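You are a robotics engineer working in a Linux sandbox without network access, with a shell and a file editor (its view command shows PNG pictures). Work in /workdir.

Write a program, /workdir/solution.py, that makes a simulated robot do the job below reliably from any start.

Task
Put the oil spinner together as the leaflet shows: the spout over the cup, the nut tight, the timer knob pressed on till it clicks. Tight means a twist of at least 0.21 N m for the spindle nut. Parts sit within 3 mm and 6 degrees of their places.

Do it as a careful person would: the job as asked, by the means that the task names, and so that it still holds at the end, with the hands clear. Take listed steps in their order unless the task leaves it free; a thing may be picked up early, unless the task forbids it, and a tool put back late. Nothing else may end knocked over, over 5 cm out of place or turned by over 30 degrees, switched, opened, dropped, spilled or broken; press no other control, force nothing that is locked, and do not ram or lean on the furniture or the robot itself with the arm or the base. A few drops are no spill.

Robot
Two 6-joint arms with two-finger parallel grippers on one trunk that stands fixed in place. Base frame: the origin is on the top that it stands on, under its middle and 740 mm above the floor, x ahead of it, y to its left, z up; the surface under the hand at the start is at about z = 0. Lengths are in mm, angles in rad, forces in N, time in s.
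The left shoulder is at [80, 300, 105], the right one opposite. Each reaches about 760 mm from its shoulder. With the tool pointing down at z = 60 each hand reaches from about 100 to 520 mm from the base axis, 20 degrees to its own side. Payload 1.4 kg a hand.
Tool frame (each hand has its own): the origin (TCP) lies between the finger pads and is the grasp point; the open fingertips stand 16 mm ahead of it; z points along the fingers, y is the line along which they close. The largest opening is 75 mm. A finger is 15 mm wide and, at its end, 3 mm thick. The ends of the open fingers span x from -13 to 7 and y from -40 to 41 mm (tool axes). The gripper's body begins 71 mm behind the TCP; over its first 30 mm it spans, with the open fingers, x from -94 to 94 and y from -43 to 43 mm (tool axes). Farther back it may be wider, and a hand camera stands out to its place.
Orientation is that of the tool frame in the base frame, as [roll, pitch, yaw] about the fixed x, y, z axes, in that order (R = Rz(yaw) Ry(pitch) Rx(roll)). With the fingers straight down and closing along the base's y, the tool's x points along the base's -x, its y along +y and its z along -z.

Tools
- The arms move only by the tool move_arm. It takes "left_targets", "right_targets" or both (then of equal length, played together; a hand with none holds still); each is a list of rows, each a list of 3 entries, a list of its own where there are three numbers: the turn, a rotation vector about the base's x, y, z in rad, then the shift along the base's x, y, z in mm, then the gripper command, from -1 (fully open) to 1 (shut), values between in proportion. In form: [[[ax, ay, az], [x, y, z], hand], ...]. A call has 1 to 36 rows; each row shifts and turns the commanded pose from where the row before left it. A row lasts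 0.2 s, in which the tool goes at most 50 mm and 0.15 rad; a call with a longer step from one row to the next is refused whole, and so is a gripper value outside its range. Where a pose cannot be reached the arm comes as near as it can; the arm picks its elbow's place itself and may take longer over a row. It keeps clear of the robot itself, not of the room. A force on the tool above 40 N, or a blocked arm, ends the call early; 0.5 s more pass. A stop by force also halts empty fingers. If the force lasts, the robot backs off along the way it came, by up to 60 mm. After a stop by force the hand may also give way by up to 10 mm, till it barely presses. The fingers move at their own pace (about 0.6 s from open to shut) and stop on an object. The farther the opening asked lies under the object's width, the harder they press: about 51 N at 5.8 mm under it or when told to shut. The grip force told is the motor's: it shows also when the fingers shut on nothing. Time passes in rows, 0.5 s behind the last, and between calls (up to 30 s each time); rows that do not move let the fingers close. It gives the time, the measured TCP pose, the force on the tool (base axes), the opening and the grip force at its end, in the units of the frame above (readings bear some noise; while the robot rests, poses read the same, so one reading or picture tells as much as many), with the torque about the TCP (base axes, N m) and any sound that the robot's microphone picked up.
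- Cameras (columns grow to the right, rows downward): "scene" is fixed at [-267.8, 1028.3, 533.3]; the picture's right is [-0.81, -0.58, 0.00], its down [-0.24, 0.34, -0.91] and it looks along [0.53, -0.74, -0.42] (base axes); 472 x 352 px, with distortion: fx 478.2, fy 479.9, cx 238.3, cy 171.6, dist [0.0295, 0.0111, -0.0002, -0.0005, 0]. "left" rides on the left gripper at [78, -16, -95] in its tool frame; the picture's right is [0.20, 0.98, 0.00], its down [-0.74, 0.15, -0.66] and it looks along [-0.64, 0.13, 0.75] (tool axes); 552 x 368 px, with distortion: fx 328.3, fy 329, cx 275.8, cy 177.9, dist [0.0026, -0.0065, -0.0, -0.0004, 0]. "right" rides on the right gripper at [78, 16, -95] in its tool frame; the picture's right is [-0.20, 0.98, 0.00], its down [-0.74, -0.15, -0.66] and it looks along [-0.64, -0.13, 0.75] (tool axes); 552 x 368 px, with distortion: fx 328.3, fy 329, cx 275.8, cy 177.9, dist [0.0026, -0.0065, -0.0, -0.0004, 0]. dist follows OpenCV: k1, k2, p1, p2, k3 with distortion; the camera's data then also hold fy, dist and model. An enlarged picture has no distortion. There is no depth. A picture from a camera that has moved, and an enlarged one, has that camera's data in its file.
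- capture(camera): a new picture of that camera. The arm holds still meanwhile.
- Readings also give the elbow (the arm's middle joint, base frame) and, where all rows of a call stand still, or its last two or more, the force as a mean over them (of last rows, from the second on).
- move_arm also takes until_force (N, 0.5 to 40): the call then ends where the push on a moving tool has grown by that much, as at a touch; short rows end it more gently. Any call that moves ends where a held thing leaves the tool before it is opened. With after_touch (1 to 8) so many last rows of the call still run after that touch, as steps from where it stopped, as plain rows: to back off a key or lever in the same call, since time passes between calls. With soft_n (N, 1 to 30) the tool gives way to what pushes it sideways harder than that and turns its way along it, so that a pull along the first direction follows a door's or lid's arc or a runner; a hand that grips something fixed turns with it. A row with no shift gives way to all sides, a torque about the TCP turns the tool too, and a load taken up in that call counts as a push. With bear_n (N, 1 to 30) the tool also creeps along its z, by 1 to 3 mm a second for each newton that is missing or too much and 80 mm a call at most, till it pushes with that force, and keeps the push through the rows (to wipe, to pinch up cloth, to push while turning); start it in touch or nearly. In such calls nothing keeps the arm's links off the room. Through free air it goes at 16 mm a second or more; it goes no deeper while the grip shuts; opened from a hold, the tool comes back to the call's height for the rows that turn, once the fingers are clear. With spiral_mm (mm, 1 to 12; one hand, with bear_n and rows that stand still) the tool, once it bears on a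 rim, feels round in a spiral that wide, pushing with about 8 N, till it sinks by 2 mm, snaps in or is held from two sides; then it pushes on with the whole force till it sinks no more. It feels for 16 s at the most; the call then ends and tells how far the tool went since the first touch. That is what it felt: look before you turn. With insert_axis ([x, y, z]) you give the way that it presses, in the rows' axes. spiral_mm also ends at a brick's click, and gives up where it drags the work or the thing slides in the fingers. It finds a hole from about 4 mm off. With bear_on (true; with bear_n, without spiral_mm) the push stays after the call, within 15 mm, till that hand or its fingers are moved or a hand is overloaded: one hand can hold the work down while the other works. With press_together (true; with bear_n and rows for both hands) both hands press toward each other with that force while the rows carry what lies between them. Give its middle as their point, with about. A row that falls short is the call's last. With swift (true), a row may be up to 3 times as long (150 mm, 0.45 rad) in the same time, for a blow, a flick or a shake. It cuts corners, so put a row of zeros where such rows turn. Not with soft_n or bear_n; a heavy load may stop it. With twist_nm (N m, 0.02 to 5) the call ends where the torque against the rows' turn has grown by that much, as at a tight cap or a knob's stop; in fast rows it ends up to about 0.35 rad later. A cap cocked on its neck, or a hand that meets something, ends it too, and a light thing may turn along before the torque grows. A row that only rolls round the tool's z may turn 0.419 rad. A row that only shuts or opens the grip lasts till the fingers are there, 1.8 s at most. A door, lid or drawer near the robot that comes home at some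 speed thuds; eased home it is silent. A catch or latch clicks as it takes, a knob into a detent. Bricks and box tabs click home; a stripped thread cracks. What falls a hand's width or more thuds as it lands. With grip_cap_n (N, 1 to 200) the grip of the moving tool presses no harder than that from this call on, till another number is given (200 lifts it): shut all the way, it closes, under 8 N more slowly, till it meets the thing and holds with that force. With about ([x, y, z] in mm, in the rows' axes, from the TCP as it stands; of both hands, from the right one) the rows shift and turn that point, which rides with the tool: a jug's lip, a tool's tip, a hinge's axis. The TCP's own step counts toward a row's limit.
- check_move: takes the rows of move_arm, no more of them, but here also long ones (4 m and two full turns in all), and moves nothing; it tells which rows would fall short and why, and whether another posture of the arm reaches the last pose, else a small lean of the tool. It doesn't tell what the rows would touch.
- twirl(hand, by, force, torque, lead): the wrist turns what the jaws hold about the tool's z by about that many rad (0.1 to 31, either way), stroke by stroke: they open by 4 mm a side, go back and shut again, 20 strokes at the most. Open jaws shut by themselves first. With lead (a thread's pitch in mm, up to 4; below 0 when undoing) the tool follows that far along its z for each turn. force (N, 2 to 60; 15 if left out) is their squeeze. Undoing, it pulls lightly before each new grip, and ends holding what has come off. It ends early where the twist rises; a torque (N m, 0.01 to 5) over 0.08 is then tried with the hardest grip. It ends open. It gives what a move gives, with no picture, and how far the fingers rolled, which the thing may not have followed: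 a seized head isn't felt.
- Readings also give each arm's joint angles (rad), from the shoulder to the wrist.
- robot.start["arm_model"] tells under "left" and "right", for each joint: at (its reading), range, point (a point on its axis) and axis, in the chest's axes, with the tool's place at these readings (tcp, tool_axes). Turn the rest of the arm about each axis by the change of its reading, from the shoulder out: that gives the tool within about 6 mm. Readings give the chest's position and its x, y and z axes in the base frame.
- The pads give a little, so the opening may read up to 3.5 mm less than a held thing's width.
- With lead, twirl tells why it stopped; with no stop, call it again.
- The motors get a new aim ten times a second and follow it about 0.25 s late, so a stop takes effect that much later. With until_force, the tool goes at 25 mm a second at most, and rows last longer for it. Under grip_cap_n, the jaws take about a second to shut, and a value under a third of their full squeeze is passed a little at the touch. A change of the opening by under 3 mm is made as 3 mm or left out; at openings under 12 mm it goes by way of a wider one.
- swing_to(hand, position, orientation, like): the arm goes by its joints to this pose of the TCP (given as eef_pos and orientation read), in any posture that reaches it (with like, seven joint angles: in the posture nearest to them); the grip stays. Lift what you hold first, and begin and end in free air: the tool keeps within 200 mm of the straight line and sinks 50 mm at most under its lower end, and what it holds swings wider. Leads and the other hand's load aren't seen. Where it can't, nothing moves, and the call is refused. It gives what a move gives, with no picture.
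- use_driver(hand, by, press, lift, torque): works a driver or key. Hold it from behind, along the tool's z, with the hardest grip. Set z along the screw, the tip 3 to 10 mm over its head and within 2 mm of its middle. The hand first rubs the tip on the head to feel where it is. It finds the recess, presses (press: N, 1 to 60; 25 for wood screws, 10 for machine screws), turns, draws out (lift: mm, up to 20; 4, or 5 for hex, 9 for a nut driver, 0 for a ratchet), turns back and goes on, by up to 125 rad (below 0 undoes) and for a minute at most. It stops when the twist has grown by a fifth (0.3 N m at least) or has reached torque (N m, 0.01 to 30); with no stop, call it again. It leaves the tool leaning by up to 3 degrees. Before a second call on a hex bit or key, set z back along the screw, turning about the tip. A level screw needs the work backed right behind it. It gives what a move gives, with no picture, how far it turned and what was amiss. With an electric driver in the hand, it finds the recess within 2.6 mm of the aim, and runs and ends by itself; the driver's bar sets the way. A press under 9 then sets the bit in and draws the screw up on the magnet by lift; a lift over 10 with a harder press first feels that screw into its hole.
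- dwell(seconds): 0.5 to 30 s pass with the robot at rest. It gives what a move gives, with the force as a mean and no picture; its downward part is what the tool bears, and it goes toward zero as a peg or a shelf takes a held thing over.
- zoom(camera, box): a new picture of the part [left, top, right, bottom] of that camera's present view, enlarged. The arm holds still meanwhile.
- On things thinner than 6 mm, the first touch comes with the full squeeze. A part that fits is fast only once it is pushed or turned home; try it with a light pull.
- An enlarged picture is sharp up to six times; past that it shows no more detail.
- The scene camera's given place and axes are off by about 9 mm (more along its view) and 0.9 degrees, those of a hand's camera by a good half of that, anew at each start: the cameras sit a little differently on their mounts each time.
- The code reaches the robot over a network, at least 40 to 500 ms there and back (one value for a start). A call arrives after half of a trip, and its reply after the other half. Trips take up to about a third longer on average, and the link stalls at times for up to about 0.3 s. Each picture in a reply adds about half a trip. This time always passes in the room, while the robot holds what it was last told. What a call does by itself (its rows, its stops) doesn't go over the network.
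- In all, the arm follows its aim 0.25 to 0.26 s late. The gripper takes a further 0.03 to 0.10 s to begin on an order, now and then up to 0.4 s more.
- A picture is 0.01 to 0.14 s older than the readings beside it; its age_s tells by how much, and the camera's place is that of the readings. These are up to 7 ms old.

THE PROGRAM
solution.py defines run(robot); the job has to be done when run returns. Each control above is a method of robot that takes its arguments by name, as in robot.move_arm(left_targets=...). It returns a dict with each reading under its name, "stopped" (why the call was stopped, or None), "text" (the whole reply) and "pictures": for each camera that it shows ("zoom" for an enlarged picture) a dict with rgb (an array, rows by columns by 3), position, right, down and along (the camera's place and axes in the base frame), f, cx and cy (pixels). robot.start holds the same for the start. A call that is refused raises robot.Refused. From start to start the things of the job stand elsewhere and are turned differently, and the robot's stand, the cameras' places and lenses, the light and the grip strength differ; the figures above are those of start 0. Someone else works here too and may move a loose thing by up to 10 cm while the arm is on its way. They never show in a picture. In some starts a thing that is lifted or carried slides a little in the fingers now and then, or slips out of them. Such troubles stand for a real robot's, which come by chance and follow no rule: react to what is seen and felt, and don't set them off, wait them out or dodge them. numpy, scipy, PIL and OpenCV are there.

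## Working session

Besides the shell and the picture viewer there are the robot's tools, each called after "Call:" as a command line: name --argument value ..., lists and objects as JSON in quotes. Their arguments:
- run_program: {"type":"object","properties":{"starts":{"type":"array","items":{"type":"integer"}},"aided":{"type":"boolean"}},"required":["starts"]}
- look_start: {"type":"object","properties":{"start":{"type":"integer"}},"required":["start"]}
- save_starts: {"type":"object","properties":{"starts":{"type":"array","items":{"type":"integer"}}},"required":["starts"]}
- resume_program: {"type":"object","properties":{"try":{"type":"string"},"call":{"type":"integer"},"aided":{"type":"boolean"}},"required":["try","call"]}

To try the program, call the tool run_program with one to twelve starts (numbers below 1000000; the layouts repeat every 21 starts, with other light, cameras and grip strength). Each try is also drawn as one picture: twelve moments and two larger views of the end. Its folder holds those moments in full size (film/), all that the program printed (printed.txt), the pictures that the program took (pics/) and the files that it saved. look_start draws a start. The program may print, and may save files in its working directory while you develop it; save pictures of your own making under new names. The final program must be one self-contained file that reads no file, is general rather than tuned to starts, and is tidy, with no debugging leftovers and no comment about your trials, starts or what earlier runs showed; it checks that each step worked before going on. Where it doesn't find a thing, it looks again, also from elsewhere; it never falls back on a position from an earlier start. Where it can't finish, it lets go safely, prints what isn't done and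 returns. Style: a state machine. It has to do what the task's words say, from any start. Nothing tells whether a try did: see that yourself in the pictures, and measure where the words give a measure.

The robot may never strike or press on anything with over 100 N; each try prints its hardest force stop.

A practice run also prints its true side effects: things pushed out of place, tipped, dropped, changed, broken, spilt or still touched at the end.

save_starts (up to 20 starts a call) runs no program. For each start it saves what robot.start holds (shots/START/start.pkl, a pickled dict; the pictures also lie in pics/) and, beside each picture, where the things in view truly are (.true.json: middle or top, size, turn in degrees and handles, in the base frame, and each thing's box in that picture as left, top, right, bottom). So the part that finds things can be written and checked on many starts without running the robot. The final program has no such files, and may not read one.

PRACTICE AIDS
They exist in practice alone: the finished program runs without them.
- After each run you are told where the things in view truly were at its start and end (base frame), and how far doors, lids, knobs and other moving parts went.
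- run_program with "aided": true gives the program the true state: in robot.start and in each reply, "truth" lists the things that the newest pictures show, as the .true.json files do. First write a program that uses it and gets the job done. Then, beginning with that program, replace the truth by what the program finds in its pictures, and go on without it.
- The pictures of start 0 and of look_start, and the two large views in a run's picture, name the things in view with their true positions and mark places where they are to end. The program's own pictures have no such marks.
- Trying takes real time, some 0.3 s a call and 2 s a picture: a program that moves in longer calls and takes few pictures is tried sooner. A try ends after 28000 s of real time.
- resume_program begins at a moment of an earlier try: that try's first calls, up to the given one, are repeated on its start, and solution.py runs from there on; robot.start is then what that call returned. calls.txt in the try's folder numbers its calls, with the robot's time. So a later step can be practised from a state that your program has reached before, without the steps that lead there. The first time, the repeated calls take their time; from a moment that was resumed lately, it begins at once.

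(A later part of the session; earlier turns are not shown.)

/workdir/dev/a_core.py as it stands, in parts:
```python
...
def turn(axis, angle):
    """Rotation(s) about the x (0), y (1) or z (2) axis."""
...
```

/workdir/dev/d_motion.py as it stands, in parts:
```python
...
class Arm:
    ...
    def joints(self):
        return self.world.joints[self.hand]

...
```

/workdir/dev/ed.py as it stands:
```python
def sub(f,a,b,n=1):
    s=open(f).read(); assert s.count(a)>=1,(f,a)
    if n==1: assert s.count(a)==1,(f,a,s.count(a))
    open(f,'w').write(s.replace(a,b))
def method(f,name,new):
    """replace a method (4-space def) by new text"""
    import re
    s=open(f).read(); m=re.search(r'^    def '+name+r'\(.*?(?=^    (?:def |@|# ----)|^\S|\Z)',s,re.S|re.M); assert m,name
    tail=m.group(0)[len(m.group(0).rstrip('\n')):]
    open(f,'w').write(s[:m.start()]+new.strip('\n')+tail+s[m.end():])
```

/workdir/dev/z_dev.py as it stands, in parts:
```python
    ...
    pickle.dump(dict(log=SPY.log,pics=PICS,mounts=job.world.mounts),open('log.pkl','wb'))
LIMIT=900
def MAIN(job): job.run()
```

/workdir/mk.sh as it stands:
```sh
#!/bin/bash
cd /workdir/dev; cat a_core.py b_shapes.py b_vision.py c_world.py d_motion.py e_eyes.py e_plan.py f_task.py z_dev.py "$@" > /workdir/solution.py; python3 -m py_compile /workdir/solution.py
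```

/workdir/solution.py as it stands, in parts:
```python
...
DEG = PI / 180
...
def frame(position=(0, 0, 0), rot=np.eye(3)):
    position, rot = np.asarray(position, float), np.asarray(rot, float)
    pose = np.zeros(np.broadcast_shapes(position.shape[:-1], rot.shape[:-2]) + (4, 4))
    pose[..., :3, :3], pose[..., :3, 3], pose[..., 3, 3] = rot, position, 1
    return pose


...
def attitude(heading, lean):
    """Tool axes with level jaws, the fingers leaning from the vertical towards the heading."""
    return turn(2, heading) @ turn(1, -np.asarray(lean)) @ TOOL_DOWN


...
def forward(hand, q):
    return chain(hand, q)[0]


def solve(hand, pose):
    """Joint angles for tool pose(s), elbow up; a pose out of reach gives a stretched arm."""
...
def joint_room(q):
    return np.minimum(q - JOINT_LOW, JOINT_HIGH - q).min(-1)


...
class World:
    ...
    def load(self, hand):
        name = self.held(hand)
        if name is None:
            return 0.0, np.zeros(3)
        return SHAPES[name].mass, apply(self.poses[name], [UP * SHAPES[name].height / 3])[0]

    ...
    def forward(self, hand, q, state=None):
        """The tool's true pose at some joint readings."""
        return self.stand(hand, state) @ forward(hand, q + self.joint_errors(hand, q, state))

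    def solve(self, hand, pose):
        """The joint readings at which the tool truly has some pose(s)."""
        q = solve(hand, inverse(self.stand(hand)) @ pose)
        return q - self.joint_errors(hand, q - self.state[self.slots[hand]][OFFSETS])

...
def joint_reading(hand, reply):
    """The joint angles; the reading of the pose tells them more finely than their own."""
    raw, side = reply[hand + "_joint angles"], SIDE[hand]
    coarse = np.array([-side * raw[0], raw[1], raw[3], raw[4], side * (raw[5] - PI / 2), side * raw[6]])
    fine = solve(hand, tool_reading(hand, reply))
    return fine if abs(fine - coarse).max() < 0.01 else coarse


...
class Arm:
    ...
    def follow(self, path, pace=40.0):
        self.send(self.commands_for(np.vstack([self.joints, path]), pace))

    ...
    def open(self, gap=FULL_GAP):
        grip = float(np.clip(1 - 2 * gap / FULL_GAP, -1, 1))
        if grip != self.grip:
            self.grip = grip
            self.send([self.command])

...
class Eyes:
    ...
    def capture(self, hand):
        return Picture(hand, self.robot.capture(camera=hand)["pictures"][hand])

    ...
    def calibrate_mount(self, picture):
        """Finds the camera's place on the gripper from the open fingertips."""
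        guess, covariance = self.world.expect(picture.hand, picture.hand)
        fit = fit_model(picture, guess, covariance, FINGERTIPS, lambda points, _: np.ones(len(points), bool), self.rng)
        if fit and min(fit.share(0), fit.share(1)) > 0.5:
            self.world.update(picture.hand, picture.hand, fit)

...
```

```bash
cd /workdir; cat dev/e_eyes.py; cat dev/ed.py; cat lg.sh
```

```text
# ---------------------------------------------------------------- looking

LYING_TILT = {"base": 0.15, "cup": 2, "drum": 0.7, "seal": 8, "hub": 9, "basket": 3.5, "nut": 3, "lid": 3, "knob": 9}
GOOD_FIT = 0.46
# For a part to count as found: its least candidate score, its least number of edge points, and the least share of
# them that must show on each of its first pieces. Parts that others could be mistaken for come first.
PROOF = {"base": (0.15, 70, (0.33, 0.33)), "drum": (0.3, 80, (0.6, 0.6)), "basket": (0.3, 80, (0.62, 0.62)),
         "lid": (0.35, 60, (0.6, 0, 0.45)), "hub": (0.4, 26, (0.5, 0.3)), "cup": (0.5, 50, (0.5, 0.55)),
         "seal": (0.7, 24, (0.65,)), "nut": (0.35, 22, (0.35, 0, 0.25)), "knob": (0.6, 28, (0.4, 0.45))}


def lying_doubt(name, shift):
    return spread([shift, shift, 0.2 if name == "base" else 4.5], [LYING_TILT[name]] * 2 + [15])


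def ring_kernel(inner, outer):
    y, x = np.mgrid[-int(outer) - 1:int(outer) + 2, -int(outer) - 1:int(outer) + 2]
    radius = np.hypot(x, y)
    ring = ramp(radius, inner - 1, inner) * ramp(radius, outer + 1, outer)
    return (ring / ring.sum()).astype(np.float32), np.arctan2(y, x)


def smear(image, kernel):
    return cv2.filter2D(image.astype(np.float32), -1, kernel.astype(np.float32), borderType=cv2.BORDER_CONSTANT)


class Eyes:
    """Takes pictures with the hand cameras, finds parts in them and updates the world."""

    def __init__(self, robot, world, arms, rng):
        self.robot, self.world, self.arms, self.rng = robot, world, arms, rng
        self.spout_found = False
        self.evidence = dict.fromkeys(SHAPES, 0.0)
        self.blank = {hand: Picture(hand, robot.start["pictures"][hand]) for hand in HANDS}

    def capture(self, hand):
        return Picture(hand, self.robot.capture(camera=hand)["pictures"][hand])

    def zoom(self, hand, points, border=12.0):
        """A picture enlarged round some points of the base frame."""
        whole = self.blank[hand]
        seen = apply(inverse(self.world.camera(hand)), points)
        pixels = np.clip(whole.project(seen), 0, whole.size)
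        low, high = pixels.min(0), pixels.max(0)
        scale = whole.focal[0] / max(seen[:, 2].mean(), 60)
        share = np.clip(((high - low + 2 * border * scale) / whole.size).max(), max(0.18, scale / 3.5), 1)
        if share > 0.9:
            return self.capture(hand)
        corner = np.clip((low + high - share * whole.size) / 2, 0, (1 - share) * whole.size)
        box = [int(value) for value in (*corner, *(corner + share * whole.size))]
        return Picture(hand, self.robot.zoom(camera=hand, box=box)["pictures"]["zoom"])

    def visibility(self, hand, name, solids=None):
        """A test of which points of a part, at some pose in the camera, can be seen."""
        camera = self.world.camera(hand)

        def visible(points, pose):
            own = behind_solids(inverse(pose)[:3, 3], points, solids or SHAPES[name].opaque)
            return ~own & ~self.world.hidden(camera[None, :3, 3], apply(camera @ pose, points), [name])
        return visible

    def open_image(self, picture, pixels):
        """Which pixels the camera's own gripper leaves free."""
        mount = self.world.mount(picture.hand)
        rays = np.concatenate([(pixels - picture.centre) / picture.focal, np.ones(pixels.shape[:-1] + (1,))], -1)
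        return picture.contains(pixels) & ~behind_gripper(mount[:3, 3], apply(mount, 500 * rays.reshape(-1, 3)),
                                                          self.world.gap[picture.hand], 1.5).reshape(pixels.shape[:-1])

    def calibrate_mount(self, picture):
        """Finds the camera's place on the gripper from the open fingertips."""
        guess, covariance = self.world.expect(picture.hand, picture.hand)
        fit = fit_model(picture, guess, covariance, FINGERTIPS, lambda points, _: np.ones(len(points), bool), self.rng)
        if fit and min(fit.share(0), fit.share(1)) > 0.5:
            self.world.update(picture.hand, picture.hand, fit)

    def pieces(self, name):
        return [piece for piece in SHAPES[name].pieces if self.spout_found or piece.points is not SPOUT]

    def track(self, picture, name):
        """Fits a part near where it is believed to be; the fit if it is a good one, else None."""
        world, visible = self.world, self.visibility(picture.hand, name)
        guess, covariance = world.expect(picture.hand, name)
        lying = world.carrier[name] is None and not (name == "base" and self.sure(name))
        fit = fit_model(picture, guess, covariance * 1.5, self.pieces(name), visible, self.rng, 0.3 if lying else 0.65)
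        if not fit or fit.lines.count < 16:
            return None
        if world.carrier[name] in HANDS and (fit.quality < 0.58 or fit.surprise > 24):
            slide = world.about_pads(name, spread(7, 7))
            slid = fit_model(picture, guess, covariance + slide, self.pieces(name), visible, self.rng, 0.5)
            if slid and slid.lines.count >= 38 and slid.quality > max(0.6, fit.quality + 0.15 * (fit.surprise <= 24) - 0.02):
                world.loosen(name, slide)
                fit = slid
        if fit.quality < GOOD_FIT or fit.surprise > 24:
            if world.carrier[name] is None and fit.lines.count >= 1.3 * PROOF[name][1]:
                self.evidence[name] *= 0.3 if self.evidence[name] < 1 or fit.quality < 0.25 else 0.7
            return None
        world.update(picture.hand, name, fit)
        self.evidence[name] = min(self.evidence[name] + fit.quality * min(fit.lines.count / PROOF[name][1], 1), 2.5)
        return fit

    def sure(self, name):
        return self.evidence[name] >= 1

    def track_all(self, picture, skip=()):
        """Tracks the known parts, the spinner and what is on it first; gives the fits of those that were seen."""
        names = sorted(set(self.world.poses) - set(skip), key=lambda name: (
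            name != "base", self.world.carrier[name] != "base", -SHAPES[name].radius))
        fits = {name: self.track(picture, name) for name in names}
        return {name: fit for name, fit in fits.items() if fit}

    def look(self, hand, points=None, border=12.0):
        """Takes a picture, enlarged round the points if they are given, and tracks the parts in it."""
        return self.track_all(self.capture(hand) if points is None else self.zoom(hand, points, border))

    def skin(self, name):
        return apply(self.world.pose(name), SHAPES[name].skin)

    def candidates(self, picture, name, count=3):
        """Places, with scores, where the picture laid onto the plane of a part's top shows its circle and colour."""
        shape, back = SHAPES[name], inverse(self.world.camera(picture.hand))
        cell = 2.5 if shape.radius > 50 else 1.5
        xs, ys = np.arange(-60, 700, cell), np.arange(-560, 560, cell) + inverse(back)[1, 3]
        grid = np.stack([*np.meshgrid(xs, ys), np.full((len(ys), len(xs)), shape.height + 5.0)], -1)
        seen = apply(back, grid.reshape(-1, 3)).reshape(grid.shape)
        pixels = picture.project(seen)
        coarse = np.stack(np.meshgrid(np.arange(0, picture.size[0], 4), np.arange(0, picture.size[1], 4)), -1)
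        free = cv2.erode(self.open_image(picture, coarse.astype(float)).astype(np.float32), np.ones((3, 3)))
        valid = (picture.sample(pixels / 4, free) > 0.5) & (seen[..., 2] > 40) & (np.linalg.norm(seen, axis=-1) < 640)
        flat = picture.sample(pixels)
        root_image = cv2.GaussianBlur(np.sqrt(flat + 0.01), (0, 0), 0.7)
        dx, dy = cv2.Sobel(root_image, -1, 1, 0) / 8, cv2.Sobel(root_image, -1, 0, 1) / 8
        weight = valid / ((dx * dx + dy * dy).sum(-1) + 0.012 ** 2)
        radius = shape.radius / cell
        ring, angle = ring_kernel(radius * 0.97 - 0.3, radius * 1.03 + 0.3)
        cover = smear(valid, ring)
        roundness = (smear(weight * (dx * dx - dy * dy).sum(-1), ring * np.cos(2 * angle))
                     + smear(weight * 2 * (dx * dy).sum(-1), ring * np.sin(2 * angle))) / np.maximum(cover, 0.7)
        match = colour_match(flat, shape.colour) * valid
        if name in ("base", "cup"):
            foot = picture.project(seen - 0.8 * shape.height * back[:3, 2])
            match *= np.maximum(colour_match(picture.sample(foot), shape.colour), picture.sample(foot / 4, free) < 0.5)
        disc = ring_kernel(radius * 0.35, radius * 0.8)[0]
        inside = smear(match, disc) / np.maximum(smear(valid, disc), 0.5)
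        score = np.maximum(roundness, 0) * inside
        if shape.colour != "steel":
            around = ring_kernel(radius * 1.2, radius * 1.7)[0]
            score += 0.4 * inside * np.maximum(inside - smear(match, around) / np.maximum(smear(valid, around), 0.1), 0)
        score *= (cover > 0.4) & (grid[..., 0] > 10) & (grid[..., 0] < 650) & (abs(grid[..., 1]) < 760)
        for other in self.world.poses:
            if name not in (other, "base") and self.world.carrier[other] is None and self.evidence[other] > 0.4:
                for x, y, taken, *_ in SHAPES[other].solids:
                    middle = apply(self.world.pose(other), [[x, y, 0]])[0]
                    score *= np.linalg.norm(grid[..., :2] - middle[:2], axis=-1) > 0.8 * (taken + shape.radius) - 10
        rows, columns = np.nonzero((score == maximum_filter(score, int(1.5 * radius) | 1)) & (score > 0.06))
        order = np.argsort(-score[rows, columns])[:count]
        return [(score[rows[k], columns[k]], grid[rows[k], columns[k]] - shape.height * UP) for k in order]

    def timer_yaw(self, picture, place):
        """The side of the spinner's base on which its blue timer box stands."""
        yaws = np.arange(0, 2 * PI, 5 * DEG)
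        box = block(np.linspace(105, 140, 4), np.linspace(-24, 24, 5), (20, 53))
        points = apply(inverse(self.world.camera(picture.hand)) @ frame(place, turn(2, yaws)), box)
        pixels = picture.project(points)
        body = picture.project(apply(inverse(self.world.camera(picture.hand)) @ frame(place), lathe((98, 0), (98, 90))))
        mask = np.ones(picture.rgb.shape[:2], np.float32)
        cv2.fillConvexPoly(mask, cv2.convexHull(body.astype(np.int32)), 0)
        usable = picture.sample(pixels, mask) * self.open_image(picture, pixels)
        blue = (usable * (colour_match(picture.sample(pixels), "blue") - 0.35)).mean(1)
        return yaws[blue.argmax()], blue.max()

    def fit_new(self, picture, name, pose):
        camera = self.world.camera(picture.hand)
        guess = inverse(camera) @ shifted(pose, -5 * UP * (name == "base"))
        ray = -inverse(guess)[:3, 3]
        doubt = lying_doubt(name, 2.5 + SHAPES[name].radius / 25)
        covariance = np.diag(np.hypot(doubt, spread(0, 2.5 if name == "base" else 0.7)) ** 2)
        covariance[:3, :3] += np.outer(ray, ray) * (0.05 if name == "base" else 0.015) ** 2
        pieces = [piece for piece in SHAPES[name].pieces if piece.points is not SPOUT]
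        return fit_model(picture, guess, covariance, pieces, self.visibility(picture.hand, name), self.rng)

    def adopt(self, picture, name, fit):
        pose = self.world.camera(picture.hand) @ fit.pose
        upright = frame([*pose[:2, 3], 0 if name == "base" else 4], turn(2, yaw_of(pose)))
        self.world.put(name, upright, lying_doubt(name, 40))
        self.spout_found &= name != "drum"
        self.world.update(picture.hand, name, fit)

    def spot(self, picture, names):
        """Looks for parts anywhere in a picture; gives (name, score, place) for what deserves another look."""
        hints = []
        for name in (name for name in PROOF if name in names):
            least, count, shares = PROOF[name]
            for score, place in self.candidates(picture, name):
                yaw, blue = self.timer_yaw(picture, place) if name == "base" else (0, 1)
                fit = self.fit_new(picture, name, frame(place, turn(2, yaw))) if score > least and blue > 0.03 else None
                evidence = min(fit.quality * np.sqrt(score), 0.8) if fit else 0
                if (evidence > self.evidence[name] and fit.surprise < 17 and fit.lines.count >= count
                        and all(fit.share(index) >= share for index, share in enumerate(shares))):
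                    self.adopt(picture, name, fit)
                    self.evidence[name] = evidence
                    hints.append((name, 2.0, self.world.position(name)))
                    break
                if score > 0.6 * least and (name == "base" or fit and fit.quality > 0.45):
                    hints.append((name, score, place))
        return hints

    def spot_spout(self, picture, pose):
        """Looks for the spout all round a drum at a pose in the camera; tells whether it was found."""
        yaws = np.arange(0, 360, 0.75) * DEG
        spins = frame(rot=turn(2, yaws))
        along = apply(spins, block(np.linspace(99, 124, 8), [0], [9]))
        axis = apply(pose, along)
        across = np.cross(axis[:, -1:] - axis[:, :1], axis)
        across /= np.linalg.norm(across, axis=-1, keepdims=True)
        colours = [np.sqrt(picture.sample(picture.project(axis + offset * across)) + 0.01) for offset in (-8, -4, 4, 8)]
        sides = [np.linalg.norm(np.median(colours[a] - colours[b], axis=1), axis=-1) for a, b in ((0, 1), (3, 2))]
        visible = self.visibility(picture.hand, "drum", SHAPES["drum"].solids[:1])
        free = visible(along.reshape(-1, 3), pose).reshape(-1, 8) & picture.contains(picture.project(axis), 10)
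        score = np.sqrt(sides[0] * sides[1]) * (free.mean(1) > 0.7)
        peaks = np.nonzero((score == maximum_filter1d(score, 15, mode="wrap")) & (score > 0.04))[0]
        fits = [fit_model(picture, pose @ spins[k], np.diag(spread(0.3, [0.1, 0.1, 1]) ** 2), SHAPES["drum"].pieces[3:4],
                          self.visibility(picture.hand, "drum"), self.rng) for k in peaks[np.argsort(-score[peaks])[:4]]]
        fit = max((fit for fit in fits if fit and fit.lines.count >= 14), key=lambda fit: fit.quality, default=None)
        if not fit or fit.quality < 0.55:
            return False
        self.world.poses["drum"] = self.world.poses["drum"] @ frame(rot=turn(2, yaw_of(inverse(pose) @ fit.pose)))
        self.world.put("drum", self.world.pose("drum"), spread([6, 6, 3], [0.7, 0.7, 3]))
        self.spout_found = True
        self.spout_found = bool(self.track(picture, "drum"))
        return self.spout_found

    def view(self, hand, targets, distances, slopes, worth=None, spotlight=False, apart=None, margin=22.0):
        """Moves a camera to where it sees most of some points; gives which it sees, or None.

        slopes is the range of the view's angle below the level. With spotlight each try aims at
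        one of the points, not at their middle. apart is a direction that the view should not share.
        """
        world, arm, rng, count = self.world, self.arms[hand], self.rng, 30000
        worth = np.ones(len(targets)) if worth is None else worth
        aims = targets[rng.choice(len(targets), count, p=worth / worth.sum())] if spotlight else targets.mean(0)
        slope, distance = rng.uniform(*slopes, count) * DEG, rng.uniform(*distances, count)
        sight = turn(2, rng.uniform(-PI, PI, count)) @ turn(1, PI / 2 + slope)
        rot = sight @ turn(2, rng.uniform(-PI, PI, count)) @ turn(0, -rng.uniform(0, 0.3, count))
        cameras = frame(aims - distance[:, None] * sight[..., 2], rot)
        tools = cameras @ inverse(world.mount(hand))
        joints = arm.solve(tools)
        floor = max(world.unexplored, 40.0)
        keep = np.nonzero((joint_room(joints) > 0.1) & (np.minimum(tools, cameras)[:, 2, 3] > floor + margin + 12))[0][:900]
        if not len(keep):
            return None
        cameras, joints = cameras[keep], joints[keep]
        points = apply(inverse(cameras), targets)
        sees = self.open_image(self.blank[hand], self.blank[hand].project(points) * 1.06 - 0.06 * self.blank[hand].centre)
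        sees &= (points[..., 2] > 60) & (np.linalg.norm(points, axis=-1) < 1.35 * distances[1])
        sees &= ~world.hidden(cameras[:, None, :3, 3], targets[None], hands=[OTHER[hand]])
        score = (sees * worth).sum(1) / worth.sum()
        score = score / max(score.max(), 1e-6) - 0.04 * np.linalg.norm(joints - arm.joints, axis=1)
        if apart is not None:
            score -= 0.6 * (sight[keep, :, 2] @ apart) ** 2
        order = [k for k in np.argsort(-score) if sees[k].any()][:300]
        attempts = 0
        for first in range(0, len(order), 50):
            batch = np.array(order[first:first + 50])
            for k in batch[world.clearance(hand, joints[batch], held=arm.held(), floor=floor) > margin]:
                attempts += 1
                if arm.travel(joints[k]):
                    return sees[k]
                if attempts > 3:
                    return None
        return None

    def search(self, names, cells, worth, pictures):
        """Looks over the table, the likelier cells first, until each of some parts has been seen twice."""
        world, hand, hinted = self.world, None, []
        for _ in range(pictures):
            missing = [name for name in names if not self.sure(name)]
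            if not missing:
                break
            split = world.position("base")[1] / 2 if "base" in world.poses else 0.0
            weights = worth @ [name in missing for name in SHAPES]
            shares = {side: weights * (0.02 + ramp(SIDE[side] * (cells[:, 1] - split), -90, 60)) + 1e-9 for side in HANDS}
            free = [side for side in HANDS if not world.held(side)]
            last, hand = hand, max(free, key=lambda side: shares[side].sum() * (2.2 if side == hand else 1))
            if hand != last and len(free) == 2:
                self.arms[OTHER[hand]].park()
            few = np.argsort(-shares[hand])[:160]
            far = (350, 500) if "base" in missing else (250, 400)
            sees = self.view(hand, cells[few], far, (45, 90), shares[hand][few], spotlight=True)
            if sees is None:
                worth[few[:40]] *= 0.5
                continue
            worth[few[sees]] *= 0.12
            picture = self.capture(hand)
            self.calibrate_mount(picture)
            self.track_all(picture)
            for name, score, place in self.spot(picture, [name for name in missing if not self.sure(name)]):
                if score >= 2 or not any(other == name and np.linalg.norm(place - seen) < 45 for other, seen in hinted):
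                    hinted.append((name, place))
                    shape = SHAPES[name]
                    ring = place + lathe((shape.footprint + 22, shape.height + 5), (shape.footprint + 22, 10), steps=6)
                    cells = np.vstack([cells, ring])
                    worth = np.vstack([worth, np.outer(np.full(len(ring), score), [other == name for other in SHAPES])])
        return all(self.sure(name) for name in names)

    def find(self, names, pictures):
        """Searches the whole table; round the spinner and near a part's last known place first."""
        world = self.world
        cells = block(np.arange(50, 580, 35), np.arange(-700, 701, 35), [45 if "base" in names else 15])
        worth = np.zeros((len(cells), len(SHAPES)))
        for index, name in enumerate(SHAPES):
            if name == "base":
                worth[:, index] = np.exp(-0.5 * ((cells[:, :2] - [320, 0]) ** 2 / np.array([110, 190]) ** 2).sum(1))
            elif "base" in world.poses:
                away = np.linalg.norm((cells - world.position("base"))[:, :2] * [0.6, 1], axis=1)
                worth[:, index] = np.exp(-0.5 * ((away - 320) / 150) ** 2) * (away > 100) * 0.25
            if name in world.poses:
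                near = np.linalg.norm((cells - world.position(name))[:, :2], axis=1)
                worth[:, index] = 0.1 * worth[:, index] + np.exp(-0.5 * (near / 70) ** 2)
        return self.search(names, cells, worth * [name in names for name in SHAPES], pictures)

    def find_spout(self):
        """Looks round the drum's foot until its spout has been seen."""
        world, worth = self.world, np.ones(36)
        for _ in range(7):
            if self.spout_found:
                break
            middle = world.position("drum")
            points = middle + lathe((108, 10), steps=36)
            hand = HANDS[int(worth @ points[:, 1] / worth.sum() + self.rng.normal(0, 60) < 110)]
            self.arms[OTHER[hand]].park()
            sees = self.view(hand, points, (230, 380), (22, 70), worth, spotlight=True)
            if sees is not None:
                worth[sees] *= 0.1
                picture = self.zoom(hand, np.vstack([self.skin("drum"), points[sees]]), 20)
                fit = self.track_all(picture).get("drum")
                if fit:
                    self.spot_spout(picture, fit.pose)
        return self.spout_found
def sub(f,a,b,n=1):
    s=open(f).read(); assert s.count(a)>=1,(f,a)
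    if n==1: assert s.count(a)==1,(f,a,s.count(a))
    open(f,'w').write(s.replace(a,b))
def method(f,name,new):
    """replace a method (4-space def) by new text"""
    import re
    s=open(f).read(); m=re.search(r'^    def '+name+r'\(.*?(?=^    (?:def |@|# ----)|^\S|\Z)',s,re.S|re.M); assert m,name
    tail=m.group(0)[len(m.group(0).rstrip('\n')):]
    open(f,'w').write(s[:m.start()]+new.strip('\n')+tail+s[m.end():])
#!/bin/bash
# lg.sh run [from-pattern] : condensed log
f=$(ls -d /workdir/runs/$1)/log.txt
if [ -n "$2" ]; then sed -n "/$2/,/${3:-^real}/p" $f; else cat $f; fi | { if [ -z "$V" ]; then grep -v -E '^  #[0-9]+[lr] [a-z]+ q[0-9. sn/-]+ +(err.*)?$|^  mount|^  settle|^gap'; else cat; fi; } | cut -c1-${W:-170}
```

```bash
cd /workdir/dev; python3 - <<'E'
from ed import *
method('f_task.py','prepare','''
    def prepare(self):
        """Lifts both hands straight up out of whatever stands near them."""
        self.onward = self.prepare
        for hand, arm in self.arms.items():
            if arm.tool[2, 3] < 300:
                self.eyes.calibrate_mount(self.eyes.capture(hand) if self.troubles["base"] else self.eyes.blank[hand])
                tool = forward(hand, arm.joints)
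                leans = attitude(np.arctan2(-tool[0, 1], tool[1, 1]), np.arange(0, 80, 2) * DEG)
                ways = [solve(hand, frame([*tool[:2, 3], z], leans)) for z in np.linspace(tool[2, 3], 330, 7)[1:]]
                arm.follow([way[np.argmax(joint_room(way).clip(None, 0.12))] for way in ways], 25)
        self.onward = self.find_spinner
        return self.find_spinner
''')
E
cd ..; sed -i 's/^LIMIT=900$//' dev/z_dev.py; tail -3 dev/z_dev.py; cat dev/x.py; ./mk.sh x.py; tail -4 solution.py
cat > /tmp/p.py <<'E'
import sys,pickle,glob; sys.path.insert(0,'/workdir'); import solution as S; import numpy as np
for d in sorted(glob.glob('/workdir/shots/*')):
    st=pickle.load(open(d+'/start.pkl','rb'))
    for h in S.HANDS:
        q=S.joint_reading(h,st); tool=S.forward(h,q)
        leans = S.attitude(np.arctan2(-tool[0, 1], tool[1, 1]), np.arange(0, 80, 2) * S.DEG)
        ways = [S.solve(h, S.frame([*tool[:2, 3], z], leans)) for z in np.linspace(tool[2, 3], 330, 7)[1:]]
        print(d[-2:],h,tool[:3,3],[2*int(np.argmax(S.joint_room(w).clip(None,.12))) for w in ways], min(S.joint_room(w).max() for w in ways).round(2))
E
python3 /tmp/p.py | head -12
```

```text
    pickle.dump(dict(log=SPY.log,pics=PICS,mounts=job.world.mounts),open('log.pkl','wb'))

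def MAIN(job): job.run()
LIMIT=1900
    pickle.dump(dict(log=SPY.log,pics=PICS,mounts=job.world.mounts),open('log.pkl','wb'))

def MAIN(job): job.run()
LIMIT=1900
/0 left [397.2 294.3 114.9] [6, 12, 20, 26, 34, 40] 0.94
/0 right [ 397.5 -295.1  122.4] [6, 14, 20, 26, 34, 40] 0.92
/1 left [397.1 294.8 114.5] [6, 12, 20, 26, 34, 40] 0.94
/1 right [ 398.1 -295.6  121.6] [6, 14, 20, 26, 34, 40] 0.93
10 left [306.8 295.1 115.9] [2, 10, 20, 28, 34, 42] 0.76
10 right [ 397.5 -293.7  121.7] [6, 14, 20, 26, 34, 40] 0.93
13 left [397.7 294.2 122.8] [6, 14, 20, 28, 34, 40] 0.93
13 right [ 398.2 -294.7  116. ] [6, 12, 20, 26, 34, 40] 0.94
14 left [399.8 294.7 152.2] [12, 18, 24, 28, 34, 40] 0.95
14 right [ 397.4 -294.6  123.1] [6, 14, 20, 28, 34, 40] 0.93
15 left [204.5 522.9 114.4] [2, 18, 40, 60, 62, 64] -0.25
15 right [ 397.6 -294.5  121.6] [6, 14, 20, 26, 34, 40] 0.93
```

```bash
cd /workdir/dev; python3 - <<'E'
from ed import *
sub('f_task.py','''                tool = forward(hand, arm.joints)
                leans = attitude(np.arctan2(-tool[0, 1], tool[1, 1]), np.arange(0, 80, 2) * DEG)
''','''                tool, plane = forward(hand, arm.joints), turn(2, arm.joints[0])
                leans = plane @ turn(1, -np.arange(0, 80, 2) * DEG) @ plane.T @ tool[:3, :3]
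''')
E
cd ..; ./mk.sh x.py
cat > /tmp/p.py <<'E'
import sys,pickle,glob; sys.path.insert(0,'/workdir'); import solution as S; import numpy as np
for d in sorted(glob.glob('/workdir/shots/*')):
    st=pickle.load(open(d+'/start.pkl','rb'))
    for h in S.HANDS:
        q=S.joint_reading(h,st); tool=S.forward(h,q);plane=S.turn(2,q[0])
        leans = plane @ S.turn(1, -np.arange(0, 80, 2) * S.DEG) @ plane.T @ tool[:3, :3]
        ways = [S.solve(h, S.frame([*tool[:2, 3], z], leans)) for z in np.linspace(tool[2, 3], 330, 7)[1:]]
        if abs(tool[0,3]-397)>5: print(d[-2:],h,tool[:3,3],q.round(2),[2*int(np.argmax(S.joint_room(w).clip(None,.12))) for w in ways], min(S.joint_room(w).max() for w in ways).round(2))
E
python3 /tmp/p.py
```

```text
10 left [306.8 295.1 115.9] [-0.   0.1  1.8  1.3 -0.   0. ] [2, 10, 20, 28, 36, 42] 0.75
15 left [204.5 522.9 114.4] [ 0.9  0.1  1.8  1.3  0.  -0.8] [2, 10, 18, 26, 32, 40] 0.76
18 left [388.2 219.8 123. ] [-0.2  0.4  1.3  1.4 -0.   0.2] [8, 14, 20, 28, 34, 40] 0.93
/5 left [298.9 241.9 117.2] [-0.2  0.1  1.8  1.3 -0.   0.2] [2, 10, 20, 28, 36, 42] 0.75
/6 left [104.5 638.9 118.4] [ 1.3  0.3  1.5  1.3  0.  -1.3] [4, 10, 18, 24, 30, 36] 0.76
```

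Call:
run_program --starts '[0,8,17,3]' --aided true

```text
start 0: the program ran to its end; ended at 526 s after 296 calls; force stops 0; side effects: none; picture: runs/017_start0/film.png
truly, at the start (base frame, mm): spinner motor base middle [305.0, 169.0, 111.0], turned 4.0 degrees; steel drum middle [441.0, 545.0, 72.0], turned 77.0 degrees; perforated basket middle [278.0, -90.0, 43.0], turned -90.0 degrees; rubber seal middle [236.0, 507.0, 14.0], turned -103.0 degrees; brass hub middle [166.0, 448.0, 12.0], turned -12.0 degrees; oil cup middle [283.0, 607.0, 36.0], turned 72.0 degrees; clear lid middle [518.0, -175.0, 38.0], turned 60.0 degrees; spindle nut middle [110.0, -65.0, 12.0], turned 103.0 degrees; timer knob middle [82.0, 470.0, 11.0], turned 141.0 degrees; basket board middle [370.0, -140.0, 4.0], turned -90.0 degrees; drum board middle [358.0, 507.0, 4.0], turned -90.0 degrees; leaflet middle [645.0, 180.0, 133.0], turned -90.0 degrees
truly, at the end (base frame, mm): spinner motor base middle [305.0, 169.0, 111.0], turned 4.0 degrees; steel drum middle [292.0, 167.0, 149.0], turned 4.0 degrees; perforated basket middle [311.0, 170.0, 172.0], turned -84.0 degrees; brass hub middle [311.0, 170.0, 129.0], turned -172.0 degrees; oil cup middle [183.0, 161.0, 36.0], turned 87.0 degrees; clear lid middle [518.0, -175.0, 38.0], turned 60.0 degrees; spindle nut middle [312.0, 170.0, 226.0], turned -168.0 degrees; timer knob middle [82.0, 470.0, 11.0], turned 141.0 degrees; drum board middle [358.0, 507.0, 4.0], turned -90.0 degrees
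real 695s (robot 650) cpu 45 calls 296 pics 121
left to do ['nut', 'lid', 'knob'] {'nut': 7}

start 8: the program ran to its end; ended at 656 s after 390 calls; force stops 0; side effects: none; picture: runs/017_start8/film.png
truly, at the start (base frame, mm): spinner motor base middle [370.0, 180.0, 111.0], turned -90.0 degrees; steel drum middle [437.0, 496.0, 72.0], turned -89.0 degrees; perforated basket middle [195.0, -94.0, 43.0], turned -5.0 degrees; rubber seal middle [213.0, 376.0, 14.0], turned -179.0 degrees; brass hub middle [98.0, 444.0, 8.0], turned 110.0 degrees; oil cup middle [217.0, 600.0, 36.0], turned -136.0 degrees; clear lid middle [489.0, -181.0, 38.0], turned 177.0 degrees; spindle nut middle [193.0, -219.0, 20.0], turned 117.0 degrees; timer knob middle [217.0, 487.0, 19.0], turned 134.0 degrees; basket board middle [325.0, -166.0, 4.0], turned -91.0 degrees; drum board middle [367.0, 506.0, 4.0], turned -89.0 degrees; leaflet middle [645.0, 180.0, 133.0], turned -90.0 degrees
truly, at the end (base frame, mm): spinner motor base middle [370.0, 181.0, 111.0], turned -90.0 degrees; steel drum middle [366.0, 193.0, 149.0], turned -78.0 degrees; perforated basket middle [370.0, 174.0, 172.0], turned 72.0 degrees; brass hub middle [370.0, 174.0, 129.0], turned 130.0 degrees; oil cup middle [369.0, 302.0, 36.0], turned 102.0 degrees; clear lid middle [489.0, -181.0, 38.0], turned 177.0 degrees; spindle nut middle [370.0, 174.0, 226.0], turned 167.0 degrees; timer knob middle [217.0, 487.0, 19.0], turned 134.0 degrees; drum board middle [367.0, 506.0, 4.0], turned -89.0 degrees
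real 939s (robot 869) cpu 70 calls 390 pics 168
left to do ['nut', 'lid', 'knob'] {'nut': 7}

start 17: the program ran to its end; ended at 898 s after 508 calls; force stops 0; side effects: none; picture: runs/017_start17/film.png
truly, at the start (base frame, mm): spinner motor base middle [246.0, -15.0, 111.0], turned 159.0 degrees; steel drum middle [471.0, 299.0, 72.0], turned -175.0 degrees; perforated basket middle [232.0, -324.0, 43.0], turned -46.0 degrees; rubber seal middle [217.0, 289.0, 14.0], turned 62.0 degrees; brass hub middle [288.0, 289.0, 16.0], turned -92.0 degrees; oil cup middle [277.0, 385.0, 36.0], turned -92.0 degrees; clear lid middle [536.0, -364.0, 38.0], turned -81.0 degrees; spindle nut middle [205.0, -479.0, 20.0], turned -132.0 degrees; timer knob middle [212.0, 368.0, 19.0], turned 152.0 degrees; drum board middle [363.0, 296.0, 4.0], turned -92.0 degrees; basket board middle [360.0, -351.0, 4.0], turned -89.0 degrees; orange t-shirt middle [206.0, 568.0, 34.0], its own corners (two of the hem, then the upper outer ends) [[250.0, 554.0, 1.0], [194.0, 551.0, 2.0], [102.0, 546.0, 1.0], [254.0, 619.0, 1.0]], the middle of its top edge [169.0, 572.0, 55.0], 19% lying open; leaflet middle [645.0, -20.0, 133.0], turned -90.0 degrees; folded blue t-shirt middle [600.0, 605.0, 31.0], turned -89.0 degrees; folded blue t-shirt middle [610.0, 609.0, 10.0], turned -91.0 degrees
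truly, at the end (base frame, mm): spinner motor base middle [246.0, -15.0, 111.0], turned 159.0 degrees; steel drum middle [258.0, -20.0, 149.0], turned 159.0 degrees; perforated basket middle [240.0, -13.0, 172.0], turned 68.0 degrees; oil cup middle [360.0, -60.0, 36.0], turned -174.0 degrees; clear lid middle [536.0, -364.0, 38.0], turned -81.0 degrees; spindle nut middle [240.0, -13.0, 226.0], turned -56.0 degrees; timer knob middle [121.0, 47.0, 71.0], turned 41.0 degrees; basket board middle [360.0, -351.0, 4.0], turned -89.0 degrees; orange t-shirt middle [206.0, 568.0, 34.0], its own corners (two of the hem, then the upper outer ends) [[250.0, 554.0, 1.0], [194.0, 551.0, 2.0], [102.0, 546.0, 1.0], [254.0, 619.0, 1.0]], the middle of its top edge [169.0, 572.0, 55.0], 19% lying open; drum board middle [363.0, 296.0, 4.0], turned -92.0 degrees
real 1201s (robot 1052) cpu 151 calls 508 pics 196
left to do ['nut', 'lid', 'knob'] {'hub': 2, 'basket': 2, 'nut': 7}

start 3: the program ran to its end; ended at 615 s after 302 calls; force stops 0; side effects: none; picture: runs/017_start3/film.png
truly, at the start (base frame, mm): spinner motor base middle [291.0, -102.0, 111.0], turned 160.0 degrees; steel drum middle [439.0, 193.0, 72.0], turned -87.0 degrees; perforated basket middle [218.0, -547.0, 43.0], turned -172.0 degrees; rubber seal middle [135.0, 212.0, 6.0], turned 142.0 degrees; brass hub middle [240.0, 158.0, 16.0], turned -121.0 degrees; oil cup middle [280.0, 314.0, 36.0], turned -172.0 degrees; clear lid middle [516.0, -547.0, 36.0], turned -179.0 degrees; spindle nut middle [127.0, -366.0, 12.0], turned 17.0 degrees; timer knob middle [89.0, 76.0, 11.0], turned -57.0 degrees; drum board middle [370.0, 200.0, 4.0], turned -90.0 degrees; basket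 board middle [363.0, -486.0, 4.0], turned -85.0 degrees; leaflet middle [645.0, -120.0, 133.0], turned -90.0 degrees; orange t-shirt middle [206.0, 468.0, 34.0], its own corners (two of the hem, then the upper outer ends) [[250.0, 454.0, 1.0], [194.0, 451.0, 2.0], [102.0, 446.0, 1.0], [254.0, 519.0, 1.0]], the middle of its top edge [169.0, 472.0, 55.0], 19% lying open; folded blue t-shirt middle [600.0, 505.0, 31.0], turned -89.0 degrees; folded blue t-shirt middle [610.0, 509.0, 10.0], turned -91.0 degrees
truly, at the end (base frame, mm): spinner motor base middle [291.0, -102.0, 111.0], turned 160.0 degrees; steel drum middle [303.0, -106.0, 149.0], turned 160.0 degrees; perforated basket middle [302.0, -86.0, 255.0], turned -67.0 degrees; oil cup middle [406.0, -144.0, 36.0], turned -73.0 degrees; clear lid middle [516.0, -547.0, 36.0], turned -179.0 degrees; spindle nut middle [127.0, -366.0, 12.0], turned 17.0 degrees; timer knob middle [89.0, 76.0, 11.0], turned -57.0 degrees; orange t-shirt middle [206.0, 468.0, 34.0], its own corners (two of the hem, then the upper outer ends) [[250.0, 454.0, 1.0], [194.0, 451.0, 2.0], [102.0, 446.0, 1.0], [254.0, 519.0, 1.0]], the middle of its top edge [169.0, 472.0, 55.0], 19% lying open; leaflet middle [645.0, -120.0, 133.0], turned -90.0 degrees; drum board middle [370.0, 200.0, 4.0], turned -90.0 degrees
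real 779s (robot 719) cpu 61 calls 302 pics 119
left to do ['basket', 'nut', 'lid', 'knob'] {'seal': 3, 'basket': 7}
```

```bash
cd /workdir; for s in 0 8 17 3; do echo "--- $s"; grep -E '^== |^[a-z]+: ' runs/017_start$s/log.txt | awk '{printf "%s | ", $0} END {print ""}' | sed 's/== //g' | cut -c1-2600; done; ./lg.sh 017_start0 "== screw" | head -60
```

```text
--- 0
find_spinner base #2 t6 | survey base #16 t38 | choose base #30 t84 | fetch cup #33 t92 left lean 35 m22 rest None | carry cup #43 t106 | enter cup #50 t122 | lower cup #57 t128 | check cup #60 t133 | choose cup #62 t135 | fetch drum #68 t150 left lean 50 m13 rest None | carry drum #78 t165 | enter drum #93 t194 | lower drum #106 t207 | check drum #108 t212 | choose drum #110 t215 | fetch seal #114 t225 left lean 25 m11 rest None | carry seal #124 t240 | enter seal #129 t251 | lower seal #139 t258 | check seal #142 t267 | choose seal #144 t270 | fetch hub #148 t281 left lean 25 m11 rest None | carry hub #158 t292 | enter hub #164 t307 | lower hub #178 t319 | check hub #181 t328 | choose hub #183 t331 | fetch basket #187 t340 left lean 35 m9 rest None | carry basket #202 t359 | enter basket #209 t374 | lower basket #221 t387 | check basket #224 t395 | choose basket #226 t400 | fetch nut #244 t450 left lean 30 m14 rest None | carry nut #258 t469 | enter nut #263 t480 | lower nut #278 t495 | screw nut #281 t500 | nut: the left arm finds no free way | recover nut #282 t505 | screw nut #283 t506 | nut: the left arm finds no free way | recover nut #284 t508 | screw nut #285 t509 | nut: the left arm finds no free way | recover nut #286 t510 | screw nut #287 t512 | nut: the left arm finds no free way | recover nut #288 t513 | screw nut #289 t514 | nut: the left arm finds no free way | recover nut #290 t516 | screw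 nut #291 t517 | nut: the left arm finds no free way | recover nut #292 t519 | screw nut #293 t520 | nut: the left arm finds no free way | finish nut #294 t522 | 
--- 8
find_spinner base #2 t7 | survey base #18 t42 | choose base #47 t120 | fetch cup #49 t123 left lean 45 m18 rest None | carry cup #61 t140 | enter cup #70 t158 | lower cup #80 t166 | check cup #83 t171 | choose cup #85 t174 | fetch drum #91 t196 left lean 45 m16 rest None | carry drum #101 t212 | enter drum #115 t241 | lower drum #196 t320 | check drum #198 t324 | choose drum #200 t328 | fetch seal #204 t340 left lean 25 m9 rest None | carry seal #214 t353 | enter seal #219 t368 | lower seal #225 t373 | check seal #228 t382 | choose seal #230 t385 | fetch hub #234 t404 left lean -5 m11 rest [ 355. -125.    4.] | set_down hub #244 t416 | choose hub #255 t441 | fetch hub #258 t445 left lean 25 m12 rest None | carry hub #268 t460 | enter hub #273 t471 | lower hub #285 t480 | check hub #288 t489 | choose hub #290 t492 | fetch basket #294 t501 left lean 35 m9 rest None | carry basket #305 t519 | enter basket #312 t537 | lower basket #324 t551 | check basket #327 t560 | choose basket #329 t565 | fetch nut #333 t575 left lean 30 m14 rest None | carry nut #355 t602 | enter nut #360 t614 | lower nut #372 t624 | screw nut #375 t630 | nut: the left arm finds no free way | recover nut #376 t635 | screw nut #377 t636 | nut: the left arm finds no free way | recover nut #378 t638 | screw nut #379 t639 | nut: the left arm finds no free way | recover nut #380 t640 | screw nut #381 t642 | nut: the left arm finds no free way | recover nut #382 t643 | screw nut #383 t644 | nut: the left arm finds no free way | recover nut #384 t646 | screw nut #385 t647 | nut: the left arm finds no free way | recover nut #386 t649 | screw nut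 #387 t650 | nut: the left arm finds no free way | finish nut #388 t652 | 
--- 17
find_spinner base #2 t6 | survey base #16 t42 | choose base #34 t90 | fetch cup #37 t100 left lean 15 m19 rest None | carry cup #47 t112 | enter cup #56 t130 | lower cup #67 t138 | check cup #71 t145 | choose cup #73 t148 | fetch knob #77 t177 left lean -0 m3 rest [123.9  52.7  55. ] | set_down knob #87 t189 | choose knob #100 t213 | fetch knob #104 t244 left lean 30 m3 rest [123.1  53.   55.1] | set_down knob #114 t257 | choose knob #127 t274 | fetch knob #131 t302 left lean 30 m3 rest [122.9  52.9  55.3] | set_down knob #141 t312 | choose knob #154 t329 | fetch knob #157 t356 right lean -0 m3 rest [122.3  53.1  55.3] | set_down knob #168 t371 | choose knob #181 t385 | fetch drum #189 t406 left lean 50 m13 rest None | carry drum #199 t421 | enter drum #213 t446 | lower drum #221 t452 | check drum #223 t456 | choose drum #225 t460 | fetch seal #229 t478 left lean 10 m10 rest [455.  25.   4.] | set_down seal #241 t493 | choose seal #251 t511 | fetch seal #255 t521 right lean 25 m11 rest None | carry seal #267 t538 | enter seal #272 t547 | lower seal #278 t551 | check seal #281 t559 | choose seal #283 t563 | fetch hub #287 t574 left lean 30 m12 rest None | carry hub #297 t587 | hub: the left arm stopped: stopped in row 5 (left hand): the held thing left the tool; the commanded pose is now the measured one | recover hub #298 t590 | hub: it is not in the fingers | recover hub #298 t590 | choose hub #300 t592 | fetch hub #307 t605 left lean 30 m12 rest None | carry hub #317 t618 | enter hub #322 t628 | lower hub #344 t646 | check hub #347 t654 | choose hub #349 t657 | fetch basket #353 t666 right lean 35 m9 rest None | carry basket #363 t683 | basket: the right arm stopped: stopped in row 7 (right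 hand): the held thing left the tool; the commanded pose is now the measured one | recover basket #364 t686 | basket: it is not in the fingers | recover basket #364 t686 | choose basket #366 t688 | fetch basket #373 t698 right lean 35 m9 rest None | carry basket #384 t714 | enter basket #391 t731 | lower basket #416 t757 | check basket #419 t766 | choose basket #421 t770 | fetch nut #425 t780 right lean 30 m14 rest None | carry nut #438 t799 | nut: the right arm stopped: stopped in row 7 (right hand): the held thing left the tool; the commanded pose is now the measured one | recover nut #439 t802 | nut: it is not in the fingers | recover nut #439 t802 | choose nut #440 t803 | fetch nut #447 t816 right lean 30 m14 rest None | carry nut #459 t834 | enter nut #464 t843 | lower nut #494 t871 | screw nut #497 t877 | nut: the right arm finds no free way | recover nut #498 
--- 3
find_spinner base #2 t6 | survey base #21 t54 | choose base #75 t204 | fetch cup #78 t215 left lean 25 m20 rest [205.  50.   4.] | set_down cup #88 t228 | choose cup #98 t248 | fetch cup #101 t257 right lean 10 m22 rest None | carry cup #111 t269 | enter cup #120 t290 | lower cup #126 t295 | check cup #129 t301 | choose cup #131 t303 | fetch drum #137 t316 left lean 50 m13 rest None | carry drum #147 t333 | enter drum #163 t367 | lower drum #178 t381 | check drum #180 t385 | choose drum #182 t388 | fetch seal #186 t402 right lean 30 m11 rest None | seal: the right arm stopped: out of reach | recover seal #190 t410 | choose seal #193 t414 | fetch seal #195 t420 right lean 30 m11 rest None | seal: the right arm stopped: out of reach | recover seal #202 t432 | choose seal #205 t436 | fetch seal #207 t442 right lean 30 m11 rest None | seal: the right arm stopped: out of reach | recover seal #209 t448 | choose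 seal #212 t452 | fetch seal #214 t457 right lean 30 m11 rest None | carry seal #230 t481 | enter seal #235 t493 | lower seal #241 t498 | check seal #244 t506 | choose seal #246 t509 | fetch hub #250 t521 right lean 30 m12 rest None | carry hub #261 t536 | enter hub #266 t545 | lower hub #273 t550 | check hub #276 t559 | choose hub #278 t562 | fetch basket #282 t574 right lean 35 m9 rest None | carry basket #293 t592 | enter basket #300 t606 | basket: the right arm cannot reach there | recover basket #300 t606 | carry basket #300 t606 | basket: it cannot be seated as it is held | recover basket #300 t606 | carry basket #300 t606 | basket: it cannot be seated as it is held | recover basket #300 t606 | set_down basket #300 t606 | basket: the right arm finds no free way | recover basket #300 t606 | set_down basket #300 t606 | basket: the right arm finds no free way | recover basket #300 t606 | set_down basket #300 t606 | basket: the right arm finds no free way | recover basket #300 t606 | set_down basket #300 t606 | basket: the right arm finds no free way | finish basket #300 t606 | 
== screw nut #281 t500
stroke left 50.0 30.000000000000004 -84.0
nut: the left arm finds no free way
== recover nut #282 t505
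== screw nut #283 t506
stroke left 50.0 30.000000000000004 -84.0
nut: the left arm finds no free way
== recover nut #284 t508
== screw nut #285 t509
stroke left 50.0 30.000000000000004 -84.0
nut: the left arm finds no free way
== recover nut #286 t510
== screw nut #287 t512
stroke left 50.0 30.000000000000004 -84.0
nut: the left arm finds no free way
== recover nut #288 t513
== screw nut #289 t514
stroke left 50.0 30.000000000000004 -84.0
nut: the left arm finds no free way
== recover nut #290 t516
== screw nut #291 t517
stroke left 50.0 30.000000000000004 -84.0
nut: the left arm finds no free way
== recover nut #292 t519
== screw nut #293 t520
stroke left 50.0 30.000000000000004 -84.0
nut: the left arm finds no free way
== finish nut #294 t522
Not done: nut, lid, knob
real 695s (robot 650) cpu 45 calls 296 pics 121
```

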